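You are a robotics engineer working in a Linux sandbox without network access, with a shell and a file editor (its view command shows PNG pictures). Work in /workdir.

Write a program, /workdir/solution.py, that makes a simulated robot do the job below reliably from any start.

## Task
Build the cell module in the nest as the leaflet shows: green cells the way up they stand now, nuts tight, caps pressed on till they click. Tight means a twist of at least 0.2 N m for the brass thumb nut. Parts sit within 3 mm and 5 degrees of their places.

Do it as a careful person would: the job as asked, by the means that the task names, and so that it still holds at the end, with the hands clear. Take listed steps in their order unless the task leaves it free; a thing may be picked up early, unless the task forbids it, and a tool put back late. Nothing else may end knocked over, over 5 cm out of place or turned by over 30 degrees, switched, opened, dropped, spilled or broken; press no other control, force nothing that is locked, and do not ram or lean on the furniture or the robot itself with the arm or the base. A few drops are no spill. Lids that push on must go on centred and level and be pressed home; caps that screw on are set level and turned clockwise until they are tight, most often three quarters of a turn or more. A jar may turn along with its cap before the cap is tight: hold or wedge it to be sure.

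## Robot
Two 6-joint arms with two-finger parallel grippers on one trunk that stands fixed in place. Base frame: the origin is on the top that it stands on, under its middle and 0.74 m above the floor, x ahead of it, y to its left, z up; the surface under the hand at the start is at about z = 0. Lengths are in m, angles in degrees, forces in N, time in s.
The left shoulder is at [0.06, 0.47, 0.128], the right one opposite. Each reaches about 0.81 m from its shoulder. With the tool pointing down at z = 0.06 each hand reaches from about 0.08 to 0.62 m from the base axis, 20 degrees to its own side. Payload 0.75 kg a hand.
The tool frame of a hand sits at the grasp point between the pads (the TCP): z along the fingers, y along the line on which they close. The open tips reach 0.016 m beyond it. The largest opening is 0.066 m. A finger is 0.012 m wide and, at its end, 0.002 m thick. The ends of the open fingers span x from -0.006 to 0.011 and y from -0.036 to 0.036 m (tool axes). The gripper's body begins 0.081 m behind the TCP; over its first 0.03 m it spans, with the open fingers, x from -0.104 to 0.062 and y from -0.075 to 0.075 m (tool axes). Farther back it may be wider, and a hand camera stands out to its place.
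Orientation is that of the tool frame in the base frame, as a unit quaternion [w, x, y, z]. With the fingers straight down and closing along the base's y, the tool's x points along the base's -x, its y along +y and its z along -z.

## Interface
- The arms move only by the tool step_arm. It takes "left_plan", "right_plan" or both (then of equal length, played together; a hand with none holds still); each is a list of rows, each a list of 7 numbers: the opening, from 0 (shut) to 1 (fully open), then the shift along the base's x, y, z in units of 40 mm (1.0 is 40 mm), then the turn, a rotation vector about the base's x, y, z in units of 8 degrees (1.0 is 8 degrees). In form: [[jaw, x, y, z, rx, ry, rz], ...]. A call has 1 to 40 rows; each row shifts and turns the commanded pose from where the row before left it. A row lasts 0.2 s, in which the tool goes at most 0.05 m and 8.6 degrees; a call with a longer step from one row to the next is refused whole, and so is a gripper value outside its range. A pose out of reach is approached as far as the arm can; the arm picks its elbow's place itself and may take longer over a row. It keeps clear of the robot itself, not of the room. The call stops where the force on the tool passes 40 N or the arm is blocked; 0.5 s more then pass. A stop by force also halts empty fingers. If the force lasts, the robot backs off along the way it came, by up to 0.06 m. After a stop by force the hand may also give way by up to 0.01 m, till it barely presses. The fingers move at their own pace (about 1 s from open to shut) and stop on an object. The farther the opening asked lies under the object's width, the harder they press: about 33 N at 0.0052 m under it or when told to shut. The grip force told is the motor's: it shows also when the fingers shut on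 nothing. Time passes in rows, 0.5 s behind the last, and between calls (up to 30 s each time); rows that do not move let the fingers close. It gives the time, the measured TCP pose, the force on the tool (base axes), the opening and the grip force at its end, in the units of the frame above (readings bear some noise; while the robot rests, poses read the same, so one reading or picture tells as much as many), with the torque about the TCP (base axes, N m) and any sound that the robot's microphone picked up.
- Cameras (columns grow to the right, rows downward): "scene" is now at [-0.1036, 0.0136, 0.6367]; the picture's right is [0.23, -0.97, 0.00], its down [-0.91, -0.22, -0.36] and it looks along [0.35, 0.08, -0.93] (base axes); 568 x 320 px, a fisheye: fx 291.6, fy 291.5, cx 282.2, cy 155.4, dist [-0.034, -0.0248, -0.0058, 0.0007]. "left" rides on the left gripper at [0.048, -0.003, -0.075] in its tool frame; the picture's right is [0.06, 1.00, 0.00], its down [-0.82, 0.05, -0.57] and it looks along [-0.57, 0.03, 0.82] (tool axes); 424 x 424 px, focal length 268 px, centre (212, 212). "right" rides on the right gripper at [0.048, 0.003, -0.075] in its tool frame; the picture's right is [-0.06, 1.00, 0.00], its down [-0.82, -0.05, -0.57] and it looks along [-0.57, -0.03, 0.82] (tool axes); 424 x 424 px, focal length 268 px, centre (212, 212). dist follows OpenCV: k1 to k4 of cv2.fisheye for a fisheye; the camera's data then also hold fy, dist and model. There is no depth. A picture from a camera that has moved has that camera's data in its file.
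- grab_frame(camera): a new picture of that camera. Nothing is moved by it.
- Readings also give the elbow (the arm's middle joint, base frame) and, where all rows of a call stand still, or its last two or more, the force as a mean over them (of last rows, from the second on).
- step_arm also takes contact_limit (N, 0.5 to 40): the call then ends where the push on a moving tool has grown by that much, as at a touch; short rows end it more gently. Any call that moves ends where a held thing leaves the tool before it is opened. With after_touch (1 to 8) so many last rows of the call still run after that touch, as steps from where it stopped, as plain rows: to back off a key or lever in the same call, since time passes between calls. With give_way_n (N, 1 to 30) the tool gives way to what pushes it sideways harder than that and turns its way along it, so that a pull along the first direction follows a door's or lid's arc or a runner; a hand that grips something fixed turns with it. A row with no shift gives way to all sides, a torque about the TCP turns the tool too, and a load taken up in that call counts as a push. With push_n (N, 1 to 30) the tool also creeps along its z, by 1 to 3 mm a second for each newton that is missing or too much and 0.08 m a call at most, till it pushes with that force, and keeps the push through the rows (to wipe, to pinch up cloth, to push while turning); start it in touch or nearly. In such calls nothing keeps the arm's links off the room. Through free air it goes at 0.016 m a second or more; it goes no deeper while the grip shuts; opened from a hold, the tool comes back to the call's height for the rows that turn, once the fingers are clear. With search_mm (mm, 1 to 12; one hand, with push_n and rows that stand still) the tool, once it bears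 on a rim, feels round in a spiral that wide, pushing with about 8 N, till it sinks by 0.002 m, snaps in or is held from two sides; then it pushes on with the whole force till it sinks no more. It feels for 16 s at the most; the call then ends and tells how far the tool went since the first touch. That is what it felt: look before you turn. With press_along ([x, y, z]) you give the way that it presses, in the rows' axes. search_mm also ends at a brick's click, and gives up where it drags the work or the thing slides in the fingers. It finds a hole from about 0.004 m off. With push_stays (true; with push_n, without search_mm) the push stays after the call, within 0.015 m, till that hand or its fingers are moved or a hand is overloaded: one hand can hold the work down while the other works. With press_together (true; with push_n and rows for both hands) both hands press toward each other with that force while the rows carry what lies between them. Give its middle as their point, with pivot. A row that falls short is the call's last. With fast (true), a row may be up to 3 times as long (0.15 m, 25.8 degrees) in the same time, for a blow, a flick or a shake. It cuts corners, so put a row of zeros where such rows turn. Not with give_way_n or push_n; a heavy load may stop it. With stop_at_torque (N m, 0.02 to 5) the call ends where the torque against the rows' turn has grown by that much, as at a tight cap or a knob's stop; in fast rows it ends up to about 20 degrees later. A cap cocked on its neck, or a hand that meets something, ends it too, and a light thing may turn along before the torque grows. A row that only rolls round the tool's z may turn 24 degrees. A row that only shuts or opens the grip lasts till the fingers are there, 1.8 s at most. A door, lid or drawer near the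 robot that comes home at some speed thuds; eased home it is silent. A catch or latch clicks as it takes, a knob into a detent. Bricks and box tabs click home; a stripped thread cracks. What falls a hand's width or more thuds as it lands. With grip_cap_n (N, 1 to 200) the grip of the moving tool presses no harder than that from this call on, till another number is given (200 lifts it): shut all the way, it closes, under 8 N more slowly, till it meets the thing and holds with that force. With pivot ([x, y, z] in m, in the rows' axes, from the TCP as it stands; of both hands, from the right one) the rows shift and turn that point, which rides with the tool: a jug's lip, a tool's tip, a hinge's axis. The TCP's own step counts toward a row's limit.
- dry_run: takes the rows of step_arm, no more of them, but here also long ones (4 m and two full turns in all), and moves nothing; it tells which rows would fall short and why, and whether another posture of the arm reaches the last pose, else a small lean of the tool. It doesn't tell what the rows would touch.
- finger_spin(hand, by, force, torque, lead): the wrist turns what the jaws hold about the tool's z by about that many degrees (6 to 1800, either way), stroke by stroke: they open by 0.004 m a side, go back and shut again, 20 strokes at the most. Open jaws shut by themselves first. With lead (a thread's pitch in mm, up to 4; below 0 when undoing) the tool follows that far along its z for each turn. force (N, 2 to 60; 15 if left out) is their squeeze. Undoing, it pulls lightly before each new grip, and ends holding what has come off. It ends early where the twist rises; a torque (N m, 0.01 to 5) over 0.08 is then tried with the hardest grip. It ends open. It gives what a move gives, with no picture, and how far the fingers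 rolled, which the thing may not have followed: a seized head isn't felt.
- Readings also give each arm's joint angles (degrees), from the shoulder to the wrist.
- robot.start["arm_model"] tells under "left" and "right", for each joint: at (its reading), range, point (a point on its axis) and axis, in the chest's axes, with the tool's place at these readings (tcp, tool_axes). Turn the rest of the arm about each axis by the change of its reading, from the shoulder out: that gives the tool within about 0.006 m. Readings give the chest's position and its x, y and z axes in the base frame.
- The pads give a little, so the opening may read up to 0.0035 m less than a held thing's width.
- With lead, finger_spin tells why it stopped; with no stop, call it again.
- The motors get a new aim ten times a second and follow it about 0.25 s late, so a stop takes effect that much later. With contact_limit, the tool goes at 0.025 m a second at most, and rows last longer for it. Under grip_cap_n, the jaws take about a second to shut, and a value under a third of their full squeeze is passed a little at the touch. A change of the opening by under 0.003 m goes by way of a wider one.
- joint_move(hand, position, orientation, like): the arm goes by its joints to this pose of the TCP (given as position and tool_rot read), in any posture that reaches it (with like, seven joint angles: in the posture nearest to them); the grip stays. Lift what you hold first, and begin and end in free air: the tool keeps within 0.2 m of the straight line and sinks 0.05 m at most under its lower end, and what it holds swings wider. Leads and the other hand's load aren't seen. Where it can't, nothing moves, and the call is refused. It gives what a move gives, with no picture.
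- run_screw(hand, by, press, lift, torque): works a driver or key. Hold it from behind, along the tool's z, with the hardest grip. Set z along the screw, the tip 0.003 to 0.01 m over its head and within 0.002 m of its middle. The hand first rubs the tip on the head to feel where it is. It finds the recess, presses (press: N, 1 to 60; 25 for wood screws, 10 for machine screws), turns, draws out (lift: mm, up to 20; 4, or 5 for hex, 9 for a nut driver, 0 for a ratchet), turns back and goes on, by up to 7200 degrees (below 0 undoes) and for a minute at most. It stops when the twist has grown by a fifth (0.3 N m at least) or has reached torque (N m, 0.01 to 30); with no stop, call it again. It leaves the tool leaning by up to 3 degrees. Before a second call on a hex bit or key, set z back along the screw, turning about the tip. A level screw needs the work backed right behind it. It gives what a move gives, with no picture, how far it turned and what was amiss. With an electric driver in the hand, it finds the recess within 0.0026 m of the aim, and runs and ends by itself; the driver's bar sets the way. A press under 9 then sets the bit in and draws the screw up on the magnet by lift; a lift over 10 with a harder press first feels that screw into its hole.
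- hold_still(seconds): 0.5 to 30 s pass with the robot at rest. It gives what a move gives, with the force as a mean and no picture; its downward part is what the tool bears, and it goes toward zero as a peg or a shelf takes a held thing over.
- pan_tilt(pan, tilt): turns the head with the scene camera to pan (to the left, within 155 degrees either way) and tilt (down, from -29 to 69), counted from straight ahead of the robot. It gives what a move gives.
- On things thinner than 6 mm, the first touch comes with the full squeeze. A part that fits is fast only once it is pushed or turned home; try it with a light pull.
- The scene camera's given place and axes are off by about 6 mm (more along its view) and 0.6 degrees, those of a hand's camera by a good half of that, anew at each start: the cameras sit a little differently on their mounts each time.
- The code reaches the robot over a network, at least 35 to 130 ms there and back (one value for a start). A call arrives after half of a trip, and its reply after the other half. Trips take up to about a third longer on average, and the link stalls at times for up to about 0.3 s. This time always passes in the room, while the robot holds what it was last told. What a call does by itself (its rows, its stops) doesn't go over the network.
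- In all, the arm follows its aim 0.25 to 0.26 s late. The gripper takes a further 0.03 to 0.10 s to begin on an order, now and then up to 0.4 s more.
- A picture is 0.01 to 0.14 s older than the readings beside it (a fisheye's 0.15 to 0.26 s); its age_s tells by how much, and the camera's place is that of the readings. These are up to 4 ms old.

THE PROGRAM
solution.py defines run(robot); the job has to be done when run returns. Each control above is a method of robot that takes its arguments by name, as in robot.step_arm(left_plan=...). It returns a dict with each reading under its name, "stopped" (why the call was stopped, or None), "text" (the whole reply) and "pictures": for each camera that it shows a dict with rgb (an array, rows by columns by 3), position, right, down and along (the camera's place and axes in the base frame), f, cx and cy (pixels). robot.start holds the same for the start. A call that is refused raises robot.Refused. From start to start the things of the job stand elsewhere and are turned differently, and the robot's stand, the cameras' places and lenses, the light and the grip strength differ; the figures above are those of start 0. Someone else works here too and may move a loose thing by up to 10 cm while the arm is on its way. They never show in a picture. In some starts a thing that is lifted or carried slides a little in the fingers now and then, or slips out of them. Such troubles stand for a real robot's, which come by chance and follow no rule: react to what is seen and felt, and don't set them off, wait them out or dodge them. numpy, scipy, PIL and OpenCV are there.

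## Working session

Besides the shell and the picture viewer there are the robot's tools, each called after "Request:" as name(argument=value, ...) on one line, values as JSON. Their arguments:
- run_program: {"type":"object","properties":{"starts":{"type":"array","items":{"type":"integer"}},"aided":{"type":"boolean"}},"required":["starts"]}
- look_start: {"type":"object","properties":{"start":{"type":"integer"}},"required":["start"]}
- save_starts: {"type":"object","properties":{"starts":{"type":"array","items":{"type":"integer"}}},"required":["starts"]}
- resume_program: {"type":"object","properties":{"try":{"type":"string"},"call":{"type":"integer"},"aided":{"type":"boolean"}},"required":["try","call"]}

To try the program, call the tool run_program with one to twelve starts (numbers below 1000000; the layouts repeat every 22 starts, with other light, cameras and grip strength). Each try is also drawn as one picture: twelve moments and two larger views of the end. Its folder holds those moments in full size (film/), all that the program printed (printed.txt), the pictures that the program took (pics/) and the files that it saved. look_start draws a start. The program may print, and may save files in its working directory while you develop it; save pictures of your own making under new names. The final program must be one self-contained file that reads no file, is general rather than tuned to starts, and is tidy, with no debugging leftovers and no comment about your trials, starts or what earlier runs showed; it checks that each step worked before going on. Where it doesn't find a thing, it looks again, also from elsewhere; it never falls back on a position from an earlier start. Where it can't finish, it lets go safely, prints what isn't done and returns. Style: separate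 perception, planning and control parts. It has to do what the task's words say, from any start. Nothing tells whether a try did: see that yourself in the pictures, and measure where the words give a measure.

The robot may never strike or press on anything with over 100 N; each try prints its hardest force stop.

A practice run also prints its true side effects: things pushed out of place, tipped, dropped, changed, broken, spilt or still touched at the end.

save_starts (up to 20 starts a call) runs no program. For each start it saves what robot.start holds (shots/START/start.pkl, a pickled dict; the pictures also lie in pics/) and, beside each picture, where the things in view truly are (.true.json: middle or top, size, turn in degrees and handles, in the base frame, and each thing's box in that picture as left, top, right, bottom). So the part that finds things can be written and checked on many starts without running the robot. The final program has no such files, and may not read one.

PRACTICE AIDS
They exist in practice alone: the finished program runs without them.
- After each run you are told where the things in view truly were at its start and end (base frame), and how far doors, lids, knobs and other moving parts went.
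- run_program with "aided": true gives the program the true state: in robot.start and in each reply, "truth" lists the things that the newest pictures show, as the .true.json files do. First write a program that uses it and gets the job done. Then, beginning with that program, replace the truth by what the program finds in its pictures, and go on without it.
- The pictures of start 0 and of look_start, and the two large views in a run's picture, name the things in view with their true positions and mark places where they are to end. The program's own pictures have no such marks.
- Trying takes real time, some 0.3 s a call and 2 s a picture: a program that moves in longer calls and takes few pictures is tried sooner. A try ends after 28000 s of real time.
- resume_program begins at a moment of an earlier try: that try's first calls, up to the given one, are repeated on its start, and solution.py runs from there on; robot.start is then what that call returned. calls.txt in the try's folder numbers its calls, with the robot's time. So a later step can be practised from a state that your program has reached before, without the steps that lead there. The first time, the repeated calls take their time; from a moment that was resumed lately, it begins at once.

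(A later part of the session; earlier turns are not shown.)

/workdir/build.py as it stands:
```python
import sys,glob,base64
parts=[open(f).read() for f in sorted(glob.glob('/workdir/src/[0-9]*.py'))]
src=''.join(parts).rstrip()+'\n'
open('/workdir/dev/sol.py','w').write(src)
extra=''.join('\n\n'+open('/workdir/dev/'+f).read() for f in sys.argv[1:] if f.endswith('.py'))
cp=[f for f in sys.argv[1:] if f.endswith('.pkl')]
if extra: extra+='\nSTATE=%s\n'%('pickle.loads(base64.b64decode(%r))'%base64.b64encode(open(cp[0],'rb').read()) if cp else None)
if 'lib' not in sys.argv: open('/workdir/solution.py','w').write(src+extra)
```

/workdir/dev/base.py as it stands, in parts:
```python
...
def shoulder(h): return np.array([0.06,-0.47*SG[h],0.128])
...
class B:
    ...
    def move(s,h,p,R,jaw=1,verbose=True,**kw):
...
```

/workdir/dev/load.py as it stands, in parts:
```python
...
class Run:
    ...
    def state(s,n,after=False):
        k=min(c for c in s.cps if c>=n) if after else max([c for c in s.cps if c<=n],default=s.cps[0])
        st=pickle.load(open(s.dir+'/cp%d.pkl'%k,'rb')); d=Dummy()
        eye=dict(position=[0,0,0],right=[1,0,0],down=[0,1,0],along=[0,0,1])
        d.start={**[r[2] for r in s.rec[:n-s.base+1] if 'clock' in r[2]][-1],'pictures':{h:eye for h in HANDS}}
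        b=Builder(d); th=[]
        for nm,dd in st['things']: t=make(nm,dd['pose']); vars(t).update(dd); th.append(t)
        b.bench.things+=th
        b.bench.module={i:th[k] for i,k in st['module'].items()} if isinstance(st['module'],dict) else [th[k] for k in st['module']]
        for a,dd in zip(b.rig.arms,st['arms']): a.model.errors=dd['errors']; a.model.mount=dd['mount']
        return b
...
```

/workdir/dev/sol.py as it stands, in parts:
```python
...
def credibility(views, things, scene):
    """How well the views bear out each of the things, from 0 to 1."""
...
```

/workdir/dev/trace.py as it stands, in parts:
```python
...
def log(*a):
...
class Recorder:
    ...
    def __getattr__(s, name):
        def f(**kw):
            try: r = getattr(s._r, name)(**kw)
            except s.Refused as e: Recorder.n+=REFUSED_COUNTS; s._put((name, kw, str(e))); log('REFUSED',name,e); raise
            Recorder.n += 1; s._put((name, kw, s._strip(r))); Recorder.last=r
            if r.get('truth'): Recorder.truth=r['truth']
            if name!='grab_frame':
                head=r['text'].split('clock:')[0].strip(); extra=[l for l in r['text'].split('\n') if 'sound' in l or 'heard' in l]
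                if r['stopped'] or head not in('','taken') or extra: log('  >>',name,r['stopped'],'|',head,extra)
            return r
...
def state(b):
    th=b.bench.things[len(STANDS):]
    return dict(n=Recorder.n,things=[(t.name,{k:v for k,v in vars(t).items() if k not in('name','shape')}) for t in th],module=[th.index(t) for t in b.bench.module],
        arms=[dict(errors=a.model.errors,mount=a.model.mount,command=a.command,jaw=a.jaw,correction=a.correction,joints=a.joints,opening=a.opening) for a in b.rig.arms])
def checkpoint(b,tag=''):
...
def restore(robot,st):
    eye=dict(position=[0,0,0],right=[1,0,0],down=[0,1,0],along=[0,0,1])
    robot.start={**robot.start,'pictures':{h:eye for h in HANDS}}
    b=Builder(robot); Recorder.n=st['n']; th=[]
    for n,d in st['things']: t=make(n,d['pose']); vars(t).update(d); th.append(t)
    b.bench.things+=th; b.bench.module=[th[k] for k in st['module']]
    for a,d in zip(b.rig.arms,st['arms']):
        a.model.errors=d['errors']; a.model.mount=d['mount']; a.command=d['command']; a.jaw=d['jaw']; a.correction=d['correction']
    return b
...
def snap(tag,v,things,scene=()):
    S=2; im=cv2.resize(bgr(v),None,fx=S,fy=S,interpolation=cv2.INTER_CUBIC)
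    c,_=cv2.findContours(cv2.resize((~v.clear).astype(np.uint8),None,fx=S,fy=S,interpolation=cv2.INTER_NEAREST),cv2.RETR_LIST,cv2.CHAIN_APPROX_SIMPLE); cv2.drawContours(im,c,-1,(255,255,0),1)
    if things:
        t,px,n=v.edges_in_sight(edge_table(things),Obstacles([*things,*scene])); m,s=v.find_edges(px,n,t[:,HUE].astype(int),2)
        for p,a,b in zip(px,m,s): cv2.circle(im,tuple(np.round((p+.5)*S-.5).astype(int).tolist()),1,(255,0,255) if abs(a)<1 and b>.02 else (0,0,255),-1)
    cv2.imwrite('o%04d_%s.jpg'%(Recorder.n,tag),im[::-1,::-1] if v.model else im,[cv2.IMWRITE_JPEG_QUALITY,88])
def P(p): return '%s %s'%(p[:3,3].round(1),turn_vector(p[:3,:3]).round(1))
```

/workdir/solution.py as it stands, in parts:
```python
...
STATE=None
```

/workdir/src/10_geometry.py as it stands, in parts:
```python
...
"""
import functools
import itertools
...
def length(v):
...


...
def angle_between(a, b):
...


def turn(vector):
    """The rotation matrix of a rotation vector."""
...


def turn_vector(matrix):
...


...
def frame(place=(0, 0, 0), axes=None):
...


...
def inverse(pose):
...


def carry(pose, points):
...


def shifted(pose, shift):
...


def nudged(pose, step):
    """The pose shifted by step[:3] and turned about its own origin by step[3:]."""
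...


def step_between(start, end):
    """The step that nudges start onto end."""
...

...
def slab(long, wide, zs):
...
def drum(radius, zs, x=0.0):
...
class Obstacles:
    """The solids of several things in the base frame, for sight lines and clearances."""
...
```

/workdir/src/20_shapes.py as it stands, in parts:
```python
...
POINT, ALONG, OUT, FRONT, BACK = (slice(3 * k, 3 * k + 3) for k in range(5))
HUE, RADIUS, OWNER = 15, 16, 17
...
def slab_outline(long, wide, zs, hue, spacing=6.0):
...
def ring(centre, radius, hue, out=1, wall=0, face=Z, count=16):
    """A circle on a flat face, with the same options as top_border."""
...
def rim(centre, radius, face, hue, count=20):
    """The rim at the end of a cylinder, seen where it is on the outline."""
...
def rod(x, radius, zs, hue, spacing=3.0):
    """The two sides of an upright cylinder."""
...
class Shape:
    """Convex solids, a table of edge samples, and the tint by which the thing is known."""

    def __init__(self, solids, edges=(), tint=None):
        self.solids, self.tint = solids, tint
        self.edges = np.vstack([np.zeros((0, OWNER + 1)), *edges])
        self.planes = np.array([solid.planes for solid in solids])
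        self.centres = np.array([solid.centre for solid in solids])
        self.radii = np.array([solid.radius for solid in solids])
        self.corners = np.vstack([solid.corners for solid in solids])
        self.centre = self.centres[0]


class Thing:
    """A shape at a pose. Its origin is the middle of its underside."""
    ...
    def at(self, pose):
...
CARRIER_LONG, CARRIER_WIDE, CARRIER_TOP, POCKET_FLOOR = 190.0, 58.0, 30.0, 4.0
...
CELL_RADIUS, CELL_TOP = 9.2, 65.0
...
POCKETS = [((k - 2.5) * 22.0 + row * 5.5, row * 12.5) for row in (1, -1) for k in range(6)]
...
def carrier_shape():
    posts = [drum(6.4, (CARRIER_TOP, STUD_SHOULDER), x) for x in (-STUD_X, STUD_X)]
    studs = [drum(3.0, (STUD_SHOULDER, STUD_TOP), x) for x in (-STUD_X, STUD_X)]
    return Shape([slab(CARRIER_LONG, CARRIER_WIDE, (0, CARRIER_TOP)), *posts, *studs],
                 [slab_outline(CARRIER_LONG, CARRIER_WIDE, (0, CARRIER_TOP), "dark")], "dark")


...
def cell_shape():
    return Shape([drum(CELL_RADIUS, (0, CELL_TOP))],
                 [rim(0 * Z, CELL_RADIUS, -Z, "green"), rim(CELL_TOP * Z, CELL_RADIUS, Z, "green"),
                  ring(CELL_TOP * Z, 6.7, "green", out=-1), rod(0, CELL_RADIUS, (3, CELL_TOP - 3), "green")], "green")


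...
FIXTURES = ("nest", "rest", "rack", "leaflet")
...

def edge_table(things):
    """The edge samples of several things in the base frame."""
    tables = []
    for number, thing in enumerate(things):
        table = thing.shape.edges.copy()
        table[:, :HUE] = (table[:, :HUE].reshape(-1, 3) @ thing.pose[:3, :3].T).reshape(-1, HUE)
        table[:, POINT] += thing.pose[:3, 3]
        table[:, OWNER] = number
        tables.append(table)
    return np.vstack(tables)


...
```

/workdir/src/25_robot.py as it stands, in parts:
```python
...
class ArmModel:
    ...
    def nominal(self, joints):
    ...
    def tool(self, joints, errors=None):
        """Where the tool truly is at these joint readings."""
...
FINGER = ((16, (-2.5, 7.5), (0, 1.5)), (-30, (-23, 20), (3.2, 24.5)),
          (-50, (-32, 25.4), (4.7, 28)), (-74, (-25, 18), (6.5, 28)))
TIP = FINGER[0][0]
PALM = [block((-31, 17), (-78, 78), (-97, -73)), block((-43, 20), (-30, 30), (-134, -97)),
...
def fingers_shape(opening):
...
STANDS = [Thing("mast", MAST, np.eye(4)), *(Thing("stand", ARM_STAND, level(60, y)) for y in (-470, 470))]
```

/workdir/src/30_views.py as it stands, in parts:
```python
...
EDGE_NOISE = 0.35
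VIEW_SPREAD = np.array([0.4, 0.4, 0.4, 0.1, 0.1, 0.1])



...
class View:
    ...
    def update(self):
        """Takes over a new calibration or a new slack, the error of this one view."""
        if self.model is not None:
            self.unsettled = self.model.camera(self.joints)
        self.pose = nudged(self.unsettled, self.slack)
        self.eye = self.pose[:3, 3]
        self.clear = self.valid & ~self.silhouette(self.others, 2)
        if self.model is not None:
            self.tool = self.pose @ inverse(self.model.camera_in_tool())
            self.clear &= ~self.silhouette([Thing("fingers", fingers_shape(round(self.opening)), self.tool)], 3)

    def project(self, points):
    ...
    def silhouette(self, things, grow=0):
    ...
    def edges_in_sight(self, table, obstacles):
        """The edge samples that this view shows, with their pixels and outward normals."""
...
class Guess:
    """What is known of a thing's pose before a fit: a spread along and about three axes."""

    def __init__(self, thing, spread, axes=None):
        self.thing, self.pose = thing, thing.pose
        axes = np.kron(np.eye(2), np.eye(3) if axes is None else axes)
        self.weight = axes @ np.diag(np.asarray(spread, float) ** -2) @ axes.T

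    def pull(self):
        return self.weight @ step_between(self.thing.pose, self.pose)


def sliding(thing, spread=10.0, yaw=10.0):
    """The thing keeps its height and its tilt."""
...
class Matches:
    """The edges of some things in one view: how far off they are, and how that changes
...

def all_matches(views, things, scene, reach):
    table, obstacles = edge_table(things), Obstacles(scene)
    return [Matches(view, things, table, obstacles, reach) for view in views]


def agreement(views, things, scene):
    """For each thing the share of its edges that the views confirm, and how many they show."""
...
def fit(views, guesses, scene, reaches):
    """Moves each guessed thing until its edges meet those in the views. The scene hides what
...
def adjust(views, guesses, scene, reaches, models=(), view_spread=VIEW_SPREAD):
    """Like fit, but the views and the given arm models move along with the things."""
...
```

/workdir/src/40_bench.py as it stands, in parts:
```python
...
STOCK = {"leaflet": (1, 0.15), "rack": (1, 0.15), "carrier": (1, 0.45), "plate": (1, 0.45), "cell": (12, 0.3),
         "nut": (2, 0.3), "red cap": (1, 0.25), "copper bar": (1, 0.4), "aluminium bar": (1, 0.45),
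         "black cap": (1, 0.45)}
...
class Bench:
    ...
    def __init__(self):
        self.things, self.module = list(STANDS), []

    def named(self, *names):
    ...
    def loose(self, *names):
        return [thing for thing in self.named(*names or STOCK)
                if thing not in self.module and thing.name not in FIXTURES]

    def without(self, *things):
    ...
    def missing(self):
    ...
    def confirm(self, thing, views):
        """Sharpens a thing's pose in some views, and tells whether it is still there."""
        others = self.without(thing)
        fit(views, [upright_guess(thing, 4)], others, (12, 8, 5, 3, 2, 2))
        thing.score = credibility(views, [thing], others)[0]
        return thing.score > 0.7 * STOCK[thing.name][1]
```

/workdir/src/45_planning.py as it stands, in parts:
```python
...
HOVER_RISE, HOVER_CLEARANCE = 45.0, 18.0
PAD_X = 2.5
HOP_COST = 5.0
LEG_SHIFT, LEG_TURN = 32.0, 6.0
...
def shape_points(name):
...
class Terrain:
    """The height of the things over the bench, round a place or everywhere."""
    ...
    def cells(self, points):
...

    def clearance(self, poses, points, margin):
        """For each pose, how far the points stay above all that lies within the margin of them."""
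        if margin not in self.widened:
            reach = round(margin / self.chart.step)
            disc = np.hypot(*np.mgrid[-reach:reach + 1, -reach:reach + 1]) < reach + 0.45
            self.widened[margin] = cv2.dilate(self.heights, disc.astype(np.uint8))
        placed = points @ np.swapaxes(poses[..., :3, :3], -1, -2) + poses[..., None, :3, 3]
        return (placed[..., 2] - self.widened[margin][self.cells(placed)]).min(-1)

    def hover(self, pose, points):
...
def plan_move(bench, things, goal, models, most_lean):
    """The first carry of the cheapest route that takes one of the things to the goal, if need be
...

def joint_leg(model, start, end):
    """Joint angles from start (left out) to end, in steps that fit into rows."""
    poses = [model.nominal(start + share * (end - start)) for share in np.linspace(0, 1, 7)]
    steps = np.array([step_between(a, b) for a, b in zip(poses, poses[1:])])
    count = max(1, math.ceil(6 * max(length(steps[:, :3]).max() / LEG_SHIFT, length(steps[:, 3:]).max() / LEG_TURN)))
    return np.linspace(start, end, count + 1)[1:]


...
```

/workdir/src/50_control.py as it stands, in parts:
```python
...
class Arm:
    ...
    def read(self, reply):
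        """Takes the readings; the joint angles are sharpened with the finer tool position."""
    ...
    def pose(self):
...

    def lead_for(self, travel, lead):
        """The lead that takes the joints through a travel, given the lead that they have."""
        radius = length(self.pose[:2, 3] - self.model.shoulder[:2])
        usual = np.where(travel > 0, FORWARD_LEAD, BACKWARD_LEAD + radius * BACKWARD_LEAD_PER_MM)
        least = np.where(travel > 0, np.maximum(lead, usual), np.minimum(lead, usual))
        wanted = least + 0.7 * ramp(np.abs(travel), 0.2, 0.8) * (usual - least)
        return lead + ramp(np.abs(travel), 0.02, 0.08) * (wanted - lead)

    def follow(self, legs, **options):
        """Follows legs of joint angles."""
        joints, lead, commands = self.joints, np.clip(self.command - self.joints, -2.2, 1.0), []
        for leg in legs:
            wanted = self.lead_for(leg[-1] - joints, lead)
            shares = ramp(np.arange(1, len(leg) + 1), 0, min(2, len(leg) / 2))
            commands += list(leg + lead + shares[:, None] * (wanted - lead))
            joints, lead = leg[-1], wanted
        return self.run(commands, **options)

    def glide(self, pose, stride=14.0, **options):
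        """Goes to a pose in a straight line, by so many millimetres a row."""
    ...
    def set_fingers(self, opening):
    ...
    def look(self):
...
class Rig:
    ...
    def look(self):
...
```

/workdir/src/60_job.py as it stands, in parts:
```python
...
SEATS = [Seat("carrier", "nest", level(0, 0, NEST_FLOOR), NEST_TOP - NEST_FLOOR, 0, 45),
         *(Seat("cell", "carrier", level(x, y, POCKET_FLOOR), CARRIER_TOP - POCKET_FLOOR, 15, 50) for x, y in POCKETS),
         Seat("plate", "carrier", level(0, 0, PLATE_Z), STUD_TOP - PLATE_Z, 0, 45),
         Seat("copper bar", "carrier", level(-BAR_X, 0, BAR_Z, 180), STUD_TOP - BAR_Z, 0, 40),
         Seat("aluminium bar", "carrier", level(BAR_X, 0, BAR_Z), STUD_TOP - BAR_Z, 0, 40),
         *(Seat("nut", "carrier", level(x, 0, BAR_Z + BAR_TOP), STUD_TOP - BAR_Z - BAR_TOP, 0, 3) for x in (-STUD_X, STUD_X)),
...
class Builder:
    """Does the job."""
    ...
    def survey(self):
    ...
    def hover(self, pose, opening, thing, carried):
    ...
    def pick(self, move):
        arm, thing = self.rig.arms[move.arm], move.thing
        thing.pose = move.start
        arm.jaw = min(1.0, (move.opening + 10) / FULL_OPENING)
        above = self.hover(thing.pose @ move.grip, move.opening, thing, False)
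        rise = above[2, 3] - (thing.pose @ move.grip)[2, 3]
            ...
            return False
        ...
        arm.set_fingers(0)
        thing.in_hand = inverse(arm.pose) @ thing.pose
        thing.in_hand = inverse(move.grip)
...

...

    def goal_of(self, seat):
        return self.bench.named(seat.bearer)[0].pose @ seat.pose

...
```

View /workdir/tmp/m.png

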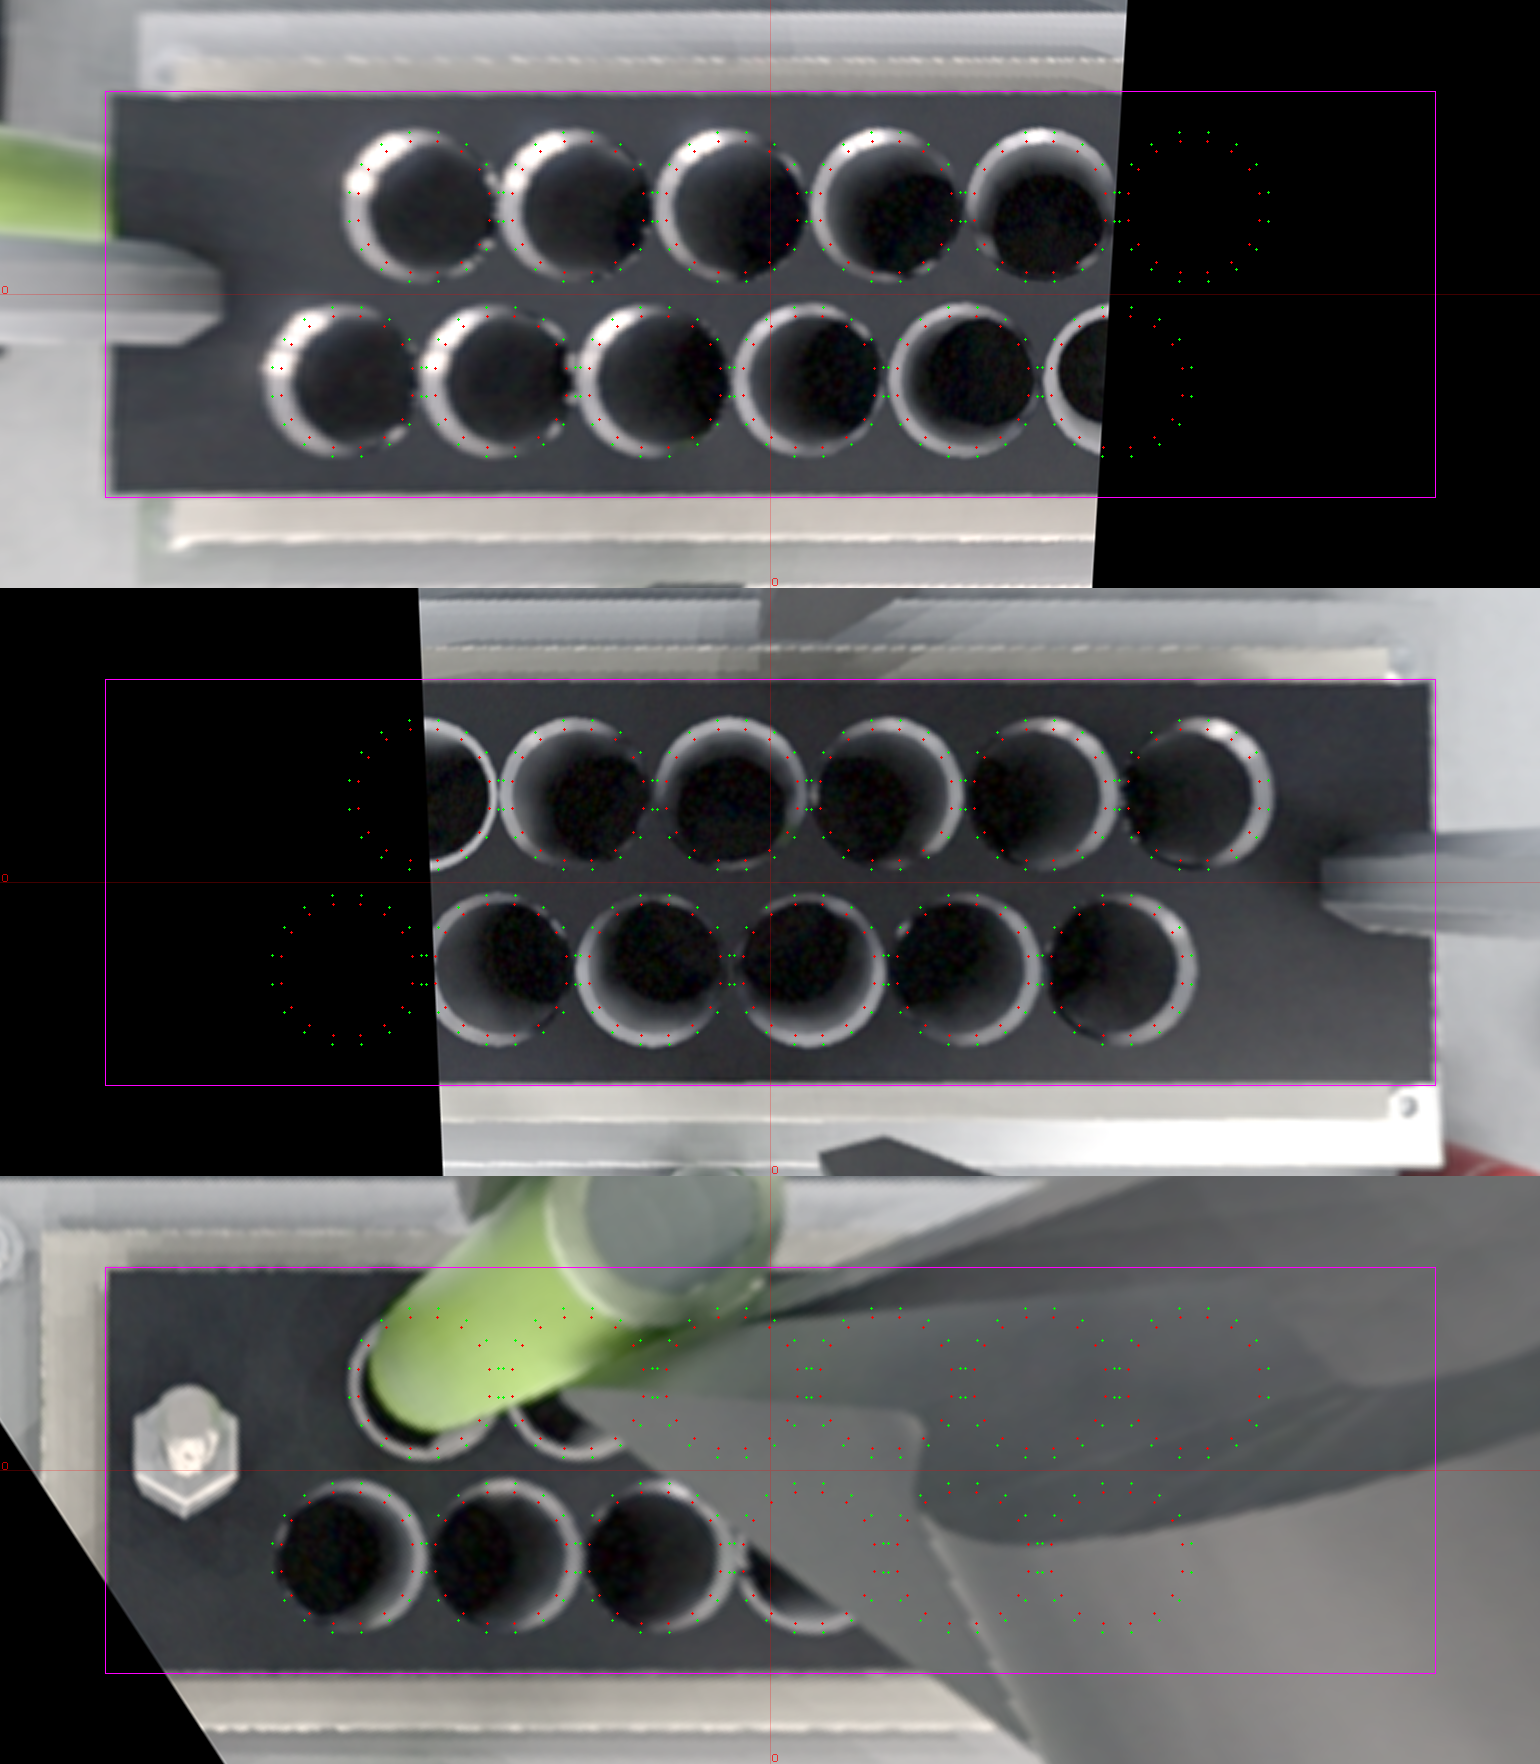

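```bash
cd /workdir && python - <<'E'
def sub(p,a,b,n=1):
    s=open(p).read(); assert a in s,(p,a); open(p,'w').write(s.replace(a,b) if n==0 else s.replace(a,b,n))
sub('src/30_views.py','''    """What is known of a thing's pose before a fit: a spread along and about three axes."""

    def __init__(self, thing, spread, axes=None):
        self.thing, self.pose = thing, thing.pose
        axes = np.kron(np.eye(2), np.eye(3) if axes is None else axes)
        self.weight = axes @ np.diag(np.asarray(spread, float) ** -2) @ axes.T
''','''    """What is known of a thing's pose before a fit: a spread along and about the axes of a pivot."""

    def __init__(self, thing, spread, pivot=None):
        self.thing, self.pose = thing, thing.pose
        pivot = frame(thing.pose[:3, 3]) if pivot is None else pivot
        lever = np.eye(6)
        lever[:3, 3:] = np.radians(np.cross(np.eye(3), pivot[:3, 3] - thing.pose[:3, 3]).T)
        scaled = np.kron(np.eye(2), pivot[:3, :3].T) @ lever / np.asarray(spread, float)[:, None]
        self.weight = scaled.T @ scaled
''')
sub('src/30_views.py','''            self.clear &= ~self.silhouette([Thing("fingers", fingers_shape(round(self.opening)), self.tool)], 3)
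''','''            self.fingers = Thing("fingers", fingers_shape(round(self.opening)), self.tool)
            self.clear &= ~self.silhouette([self.fingers], 3)

    def between_fingers(self):
        """The same view for things in the hand, which may lie in front of the fingers."""
        view = copy.copy(self)
        view.clear = self.valid
        return view
''')
sub('src/10_geometry.py','import functools','import copy\nimport functools')
sub('src/20_shapes.py','''    """Convex solids, a table of edge samples, and the tint by which the thing is known."""

    def __init__(self, solids, edges=(), tint=None):
        self.solids, self.tint = solids, tint
        self.edges = np.vstack([np.zeros((0, OWNER + 1)), *edges])
''','''    """Convex solids, a table of edge samples, and the tint by which the thing is known.
    Details are further edges that show only from close by."""

    def __init__(self, solids, edges=(), tint=None, details=()):
        self.solids, self.tint = solids, tint
        self.edges = np.vstack([np.zeros((0, OWNER + 1)), *edges])
        self.details = np.vstack([self.edges, *details])
''')
sub('src/20_shapes.py','''def edge_table(things):''','''def edge_table(things, close=False):''')
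sub('src/20_shapes.py','''thing.shape.edges.copy()''','''(thing.shape.details if close else thing.shape.edges).copy()''')
sub('src/20_shapes.py','''    return Shape([slab(CARRIER_LONG, CARRIER_WIDE, (0, CARRIER_TOP)), *posts, *studs],
                 [slab_outline(CARRIER_LONG, CARRIER_WIDE, (0, CARRIER_TOP), "dark")], "dark")''','''    mouths = [ring(np.array([x, y, CARRIER_TOP]), 10.9, "light", count=12) for x, y in POCKETS]
    return Shape([slab(CARRIER_LONG, CARRIER_WIDE, (0, CARRIER_TOP)), *posts, *studs],
                 [slab_outline(CARRIER_LONG, CARRIER_WIDE, (0, CARRIER_TOP), "dark")], "dark",
                 [mouth[np.abs(mouth[:, OUT] @ X) < 0.9] for mouth in mouths])''')
sub('src/20_shapes.py','''    return Shape([drum(CELL_RADIUS, (0, CELL_TOP))],
                 [rim(0 * Z, CELL_RADIUS, -Z, "green"), rim(CELL_TOP * Z, CELL_RADIUS, Z, "green"),
                  ring(CELL_TOP * Z, 6.7, "green", out=-1), rod(0, CELL_RADIUS, (3, CELL_TOP - 3), "green")], "green")''','''    return Shape([drum(CELL_RADIUS, (0, CELL_TOP))],
                 [rim(0 * Z, CELL_RADIUS, -Z, "green"), rim(CELL_TOP * Z, CELL_RADIUS, Z, "green"),
                  ring(CELL_TOP * Z, 6.7, "green", out=-1), rod(0, CELL_RADIUS, (3, CELL_TOP - 3), "green")], "green",
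                 [rim(0 * Z, CELL_RADIUS, -Z, "green", 32), rim(CELL_TOP * Z, CELL_RADIUS, Z, "either", 24)])''')
sub('src/30_views.py','''def all_matches(views, things, scene, reach):
    table, obstacles = edge_table(things), Obstacles(scene)
    return [Matches(view, things, table, obstacles, reach) for view in views]
''','''def all_matches(views, things, scene, reach):
    close = [length(view.eye - things[0].centre) < CLOSE_BY for view in views]
    tables, obstacles = {flag: edge_table(things, flag) for flag in set(close)}, Obstacles(scene)
    return [Matches(view, things, tables[flag], obstacles, reach) for view, flag in zip(views, close)]
''')
sub('src/30_views.py','''VIEW_SPREAD = np.array([0.4, 0.4, 0.4, 0.1, 0.1, 0.1])

''','''VIEW_SPREAD = np.array([0.4, 0.4, 0.4, 0.1, 0.1, 0.1])
CLOSE_BY = 215.0
''')
sub('src/40_bench.py','''        return thing.score > 0.7 * STOCK[thing.name][1]

''','''        return thing.score > 0.7 * STOCK[thing.name][1]

    def find_held(self, view, thing, in_hand):
        """Finds a thing in the fingers, where it may have slid or swung from its last pose in the
        hand. Gives its pose in the hand and the share of its edges that the view confirms."""
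        pads = view.tool @ frame((PAD_X, 0, TIP - 6))
        spread = (1, 0.5, 0.8, 0.6, 3, 6 if thing.name.endswith("bar") else 0.8)
        changes = list(itertools.product((0, -3, 3, 6, 10), (0, -5, 5, -11, 11, -18, 18)))
        trials = [thing.at(nudged(pads, np.append(-slide * Z, swing * pads[:3, 1])) @ inverse(pads) @ view.tool @ in_hand)
                  for slide, swing in changes]
        near, scene = [view.between_fingers()], [view.fingers, *self.without(thing)]
        fit(near, [Guess(trial, spread, pads) for trial in trials], scene, (9, 6, 4, 3, 2, 2))
        shares = agreement(near, trials, scene)[0]
        best = np.argmax(shares - np.abs(changes) @ (0.012, 0.002))
        thing.pose = trials[best].pose
        return inverse(view.tool) @ thing.pose, shares[best]

    def find_module(self, view):
        """Sharpens the pose of a close view, and that of the carrier in the nest with all it bears."""
        carrier = [part for part in self.module.values() if part.name == "carrier"]
        marks = carrier + self.named("nest", "rest")
        before = marks[0].pose
        guesses = [sliding(mark, 0.05, 0.02) if mark.name in FIXTURES else sliding(mark, 0.5, 0.3) for mark in marks]
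        adjust([view], guesses, self.things, (6, 4, 3, 2, 2), view_spread=3 * VIEW_SPREAD)
        for part in self.module.values():
            if part.name != "carrier":
                part.pose = marks[0].pose @ inverse(before) @ part.pose

''')
sub('src/40_bench.py','list(STANDS), []','list(STANDS), {}')
sub('src/40_bench.py','if thing not in self.module and','if thing not in self.module.values() and')
sub('src/45_planning.py','PAD_X = 2.5\n','')
sub('src/25_robot.py','TIP = FINGER[0][0]','TIP, PAD_X = FINGER[0][0], 2.5')
sub('src/45_planning.py','''def joint_leg(''','''def lying_on(thing, others, margin=0.0, depth=3.0):
    """Those of the others that reach over a thing, or at most so deep into it."""
    terrain, found = Terrain([thing], thing.centre), []
    for other in others:
        points = carry(other.pose, shape_points(other.name))
        heights = terrain.height(points, margin)
        if ((heights > 0) & (points[:, 2] > heights - depth)).any():
            found.append(other)
    return found


def joint_leg(''')
sub('src/45_planning.py','''    def clearance(self, poses, points, margin):
        """For each pose, how far the points stay above all that lies within the margin of them."""
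''','''    def height(self, points, margin):
        """The greatest height within the margin of each point."""
''')
sub('src/45_planning.py','''        placed = points @ np.swapaxes(poses[..., :3, :3], -1, -2) + poses[..., None, :3, 3]
        return (placed[..., 2] - self.widened[margin][self.cells(placed)]).min(-1)
''','''        return self.widened[margin][self.cells(points)]

    def clearance(self, poses, points, margin):
        """For each pose, how far the points stay above all that lies within the margin of them."""
        placed = points @ np.swapaxes(poses[..., :3, :3], -1, -2) + poses[..., None, :3, 3]
        return (placed[..., 2] - self.height(placed, margin)).min(-1)
''')
sub('src/50_control.py','''    def lead_for(self, travel, lead):
        """The lead that takes the joints through a travel, given the lead that they have."""
        radius = length(self.pose[:2, 3] - self.model.shoulder[:2])
''','''    def lead_for(self, start, end, lead):
        """The lead that takes the joints from start to end, given the lead that they have."""
        travel, radius = end - start, length(self.model.nominal(end)[:2, 3] - self.model.shoulder[:2])
''')
sub('src/50_control.py','self.lead_for(leg[-1] - joints, lead)','self.lead_for(joints, leg[-1], lead)')
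s=open('src/60_job.py').read()
a=s.index('        thing.in_hand = inverse(arm.pose) @ thing.pose'); b=s.index('    def goal_of')
s=s[:a]+'''        offset = inverse(arm.pose) @ grasp
        thing.in_hand = frame(offset[:3, 3] * (1, 0, 1), turn(turn_vector(offset[:3, :3]) * Y)) @ inverse(move.grip)
        arm.glide(self.hover(arm.pose, move.width, thing, True))
        return abs(arm.opening - move.width + 1.5) < 3.5

    def sight(self, arm, thing):
        """Looks at the thing in the hand and at the module below it."""
        view = arm.look()
        thing.in_hand, share = self.bench.find_held(view, thing, thing.in_hand)
        self.bench.find_module(view)
        arm.correction = view.tool @ inverse(arm.model.tool(arm.joints))
        thing.pose = view.tool @ thing.in_hand
        return view, share

'''+s[b:]
open('src/60_job.py','w').write(s)
sub('dev/trace.py',"module=[th.index(t) for t in b.bench.module]","module={k:th.index(t) for k,t in b.bench.module.items()}")
sub('dev/trace.py',"b.bench.module=[th[k] for k in st['module']]","b.bench.module={i:th[k] for i,k in st['module'].items()}")
sub('dev/trace.py',"t,px,n=v.edges_in_sight(edge_table(things),","t,px,n=v.edges_in_sight(edge_table(things,True),")
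sub('dev/trace.py',"extra=[l for l in r['text'].split('\\n') if 'sound' in l or 'heard' in l]","extra=[l for l in r['text'].split('clock:')[-1].split('\\n')[1:] if not l.startswith(('left_','right_','chest','head','left joints','right joints'))]")
sub('dev/trace.py',"log('  >>',name,r['stopped'],'|',head,extra)","log('  >>',name,str(r['stopped'])[:90],'|',head,extra)")
E
cat > dev/x_ins.py <<'E'
HELD=[]
def sight(b,arm,t,seat,m,tag):
    g0=t.in_hand; v,share=b.sight(arm,t); aim=b.aim(t,seat,m.end); HELD.append((Recorder.n,t.name,g0,t.in_hand))
    snap(tag,v.between_fingers(),[t,*b.bench.named('nest','rest'),*b.bench.module.values()],[v.fingers,*b.bench.things])
    log(tag,'%.2f'%share,'moved',step_between(g0,t.in_hand),'slack',v.slack,'off',step_between(aim@t.in_hand,t.pose)); return aim
def trial(b,k):
    seat=SEATS[k]; goal=shifted(b.goal_of(seat),Z*seat.release)
    m=plan_move(b.bench,b.bench.loose(seat.name),goal,b.rig.models,seat.most_lean); arm=b.rig.arms[m.arm]; t=m.thing
    log('PLAN',seat.name,arm.hand,'%.2f'%m.cost,m.final,P(m.start),'lean %.0f'%angle_between((m.end@m.grip)[:3,2],-Z),m.opening,m.release)
    if not m.final: return False
    ok=b.pick(m); log('picked',ok,'%.2f'%t.score,arm.opening,step_between(inverse(m.grip),t.in_hand))
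    if not ok: return False
    aim=b.aim(t,seat,m.end)
    b.travel(arm,b.hover(shifted(aim,Z*seat.mouth),m.width,t,True),t)
    aim=sight(b,arm,t,seat,m,'hover')
    for attempt in range(3):
        arm.glide(shifted(aim,Z*(seat.mouth+15)))
        aim=sight(b,arm,t,seat,m,'near')
        for up in (8,5,4):
            arm.glide(shifted(aim,Z*(seat.mouth+up))); e=step_between(aim@t.in_hand,arm.pose@t.in_hand); log('  off',e,arm.force)
            if length(e[:2])<0.8: break
        arm.glide(shifted(aim,Z*(seat.release-2)),3,contact_limit=16); e=step_between(aim@t.in_hand,arm.pose@t.in_hand); log('  down',e,arm.force)
        aim=sight(b,arm,t,seat,m,'in'); e=step_between(aim@t.in_hand,t.pose)
        if e[2]<seat.mouth-6 and length(e[:2])<2.5: break
    else: return False
    arm.set_fingers(m.release)
    arm.glide(b.hover(arm.pose,m.release,t,False)); arm.swing(arm.joints); arm.set_fingers(66)
    t.pose=b.goal_of(seat)
    v=arm.look(); b.bench.module[k]=t; b.bench.find_module(v); p=t.pose; u=t.at(p); fit([v],[Guess(u,(1,1,3,.1,.1,1))],b.bench.without(t),(12,8,5,3,2,2)); log('after',step_between(p,u.pose),credibility([v],[u],b.bench.without(t))); snap('after',v,[t],b.bench.things)
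    return True
def run(robot):
    robot=Recorder(robot)
    if STATE: b=restore(robot,STATE)
    else: b=Builder(robot); b.survey(); log('missing',b.bench.missing())
    while len(b.bench.module)<13:
        checkpoint(b)
        if not trial(b,len(b.bench.module)): break
    checkpoint(b); pickle.dump(HELD,open('held.pkl','wb'))
E
python build.py trace.py x_ins.py
```

```text
(no output)
```

Request:
run_program(starts=[6,1])

```text
start 6: the program ran to its end; ended at 119 s after 87 calls; force stops 0; side effects: none; picture: runs/016_start6/film.png
truly, at the start (base frame, m): black cell carrier middle [0.216, -0.25, 0.042], turned 24.0 degrees; green battery cell middle [0.364, 0.425, 0.033], turned 90.0 degrees; green battery cell middle [0.222, 0.184, 0.033], turned 57.0 degrees; green battery cell middle [0.15, 0.247, 0.033], turned -33.0 degrees; green battery cell middle [0.157, -0.064, 0.033], turned -71.0 degrees; green battery cell middle [0.295, 0.139, 0.033], turned 151.0 degrees; green battery cell middle [0.481, 0.148, 0.033], turned -77.0 degrees; green battery cell middle [0.21, 0.038, 0.033], turned 53.0 degrees; green battery cell middle [0.239, 0.374, 0.033], turned 19.0 degrees; green battery cell middle [0.265, 0.426, 0.033], turned -141.0 degrees; green battery cell middle [0.223, 0.322, 0.033], turned -60.0 degrees; green battery cell middle [0.425, 0.158, 0.033], turned -172.0 degrees; green battery cell middle [0.477, -0.08, 0.033], turned 136.0 degrees; black top plate middle [0.414, -0.302, 0.009], turned -115.0 degrees; aluminium busbar middle [0.388, -0.199, 0.016], turned -34.0 degrees; copper busbar middle [0.481, 0.299, 0.011], turned 45.0 degrees
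truly, at the end (base frame, m): black cell carrier middle [0.211, -0.25, 0.042], turned 27.0 degrees; green battery cell middle [0.364, 0.425, 0.033], turned 90.0 degrees; green battery cell middle [0.222, 0.184, 0.033], turned 57.0 degrees; green battery cell middle [0.15, 0.247, 0.033], turned -33.0 degrees; green battery cell middle [0.157, -0.064, 0.033], turned -71.0 degrees; green battery cell middle [0.295, 0.139, 0.033], turned 151.0 degrees; green battery cell middle [0.481, 0.148, 0.033], turned -77.0 degrees; green battery cell middle [0.21, 0.038, 0.033], turned 53.0 degrees; green battery cell middle [0.239, 0.374, 0.033], turned 19.0 degrees; green battery cell middle [0.265, 0.426, 0.033], turned -141.0 degrees; green battery cell middle [0.223, 0.322, 0.033], turned -60.0 degrees; green battery cell middle [0.425, 0.158, 0.033], turned -172.0 degrees; green battery cell middle [0.477, -0.08, 0.033], turned 136.0 degrees; black top plate middle [0.414, -0.302, 0.009], turned -115.0 degrees; aluminium busbar middle [0.388, -0.199, 0.016], turned -34.0 degrees; copper busbar middle [0.481, 0.299, 0.011], turned 45.0 degrees

start 1: the program ran to its end; ended at 202 s after 156 calls; force stops 0; side effects: cm cell11 is still touched; picture: runs/016_start1/film.png
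truly, at the start (base frame, m): black cell carrier middle [0.143, -0.121, 0.042], turned 132.0 degrees; green battery cell middle [0.201, 0.065, 0.033], turned -137.0 degrees; green battery cell middle [0.453, 0.21, 0.033], turned 90.0 degrees; green battery cell middle [0.435, 0.281, 0.033], turned 5.0 degrees; green battery cell middle [0.49, 0.178, 0.033], turned -32.0 degrees; green battery cell middle [0.157, 0.144, 0.033], turned 141.0 degrees; green battery cell middle [0.548, 0.218, 0.033], turned -25.0 degrees; green battery cell middle [0.16, 0.053, 0.033], turned -56.0 degrees; green battery cell middle [0.235, 0.168, 0.033], turned 67.0 degrees; green battery cell middle [0.369, 0.143, 0.033], turned 157.0 degrees; green battery cell middle [0.335, 0.404, 0.033], turned 35.0 degrees; green battery cell middle [0.49, 0.221, 0.033], turned -5.0 degrees; green battery cell middle [0.3, 0.36, 0.033], turned -81.0 degrees; black top plate middle [0.342, -0.382, 0.009], turned -52.0 degrees; aluminium busbar middle [0.34, -0.157, 0.017], turned -71.0 degrees; copper busbar middle [0.431, 0.031, 0.025], turned -90.0 degrees
truly, at the end (base frame, m): black cell carrier middle [0.275, -0.001, 0.054], turned 90.0 degrees; green battery cell middle [0.201, 0.065, 0.033], turned -137.0 degrees; green battery cell middle [0.453, 0.21, 0.033], turned 90.0 degrees; green battery cell middle [0.435, 0.281, 0.033], turned 5.0 degrees; green battery cell middle [0.157, 0.144, 0.033], turned 141.0 degrees; green battery cell middle [0.16, 0.053, 0.033], turned -56.0 degrees; green battery cell middle [0.235, 0.168, 0.033], turned 67.0 degrees; green battery cell middle [0.369, 0.143, 0.033], turned 157.0 degrees; green battery cell middle [0.287, 0.049, 0.049], turned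 -11.0 degrees; green battery cell middle [0.289, 0.027, 0.075], turned -34.0 degrees; green battery cell middle [0.3, 0.36, 0.033], turned -81.0 degrees; black top plate middle [0.342, -0.382, 0.009], turned -52.0 degrees; aluminium busbar middle [0.34, -0.157, 0.017], turned -71.0 degrees; copper busbar middle [0.431, 0.031, 0.025], turned -90.0 degrees; brass thumb nut middle [0.264, -0.23, 0.008], turned 21.0 degrees; brass thumb nut middle [0.488, -0.063, 0.008], turned -147.0 degrees
```

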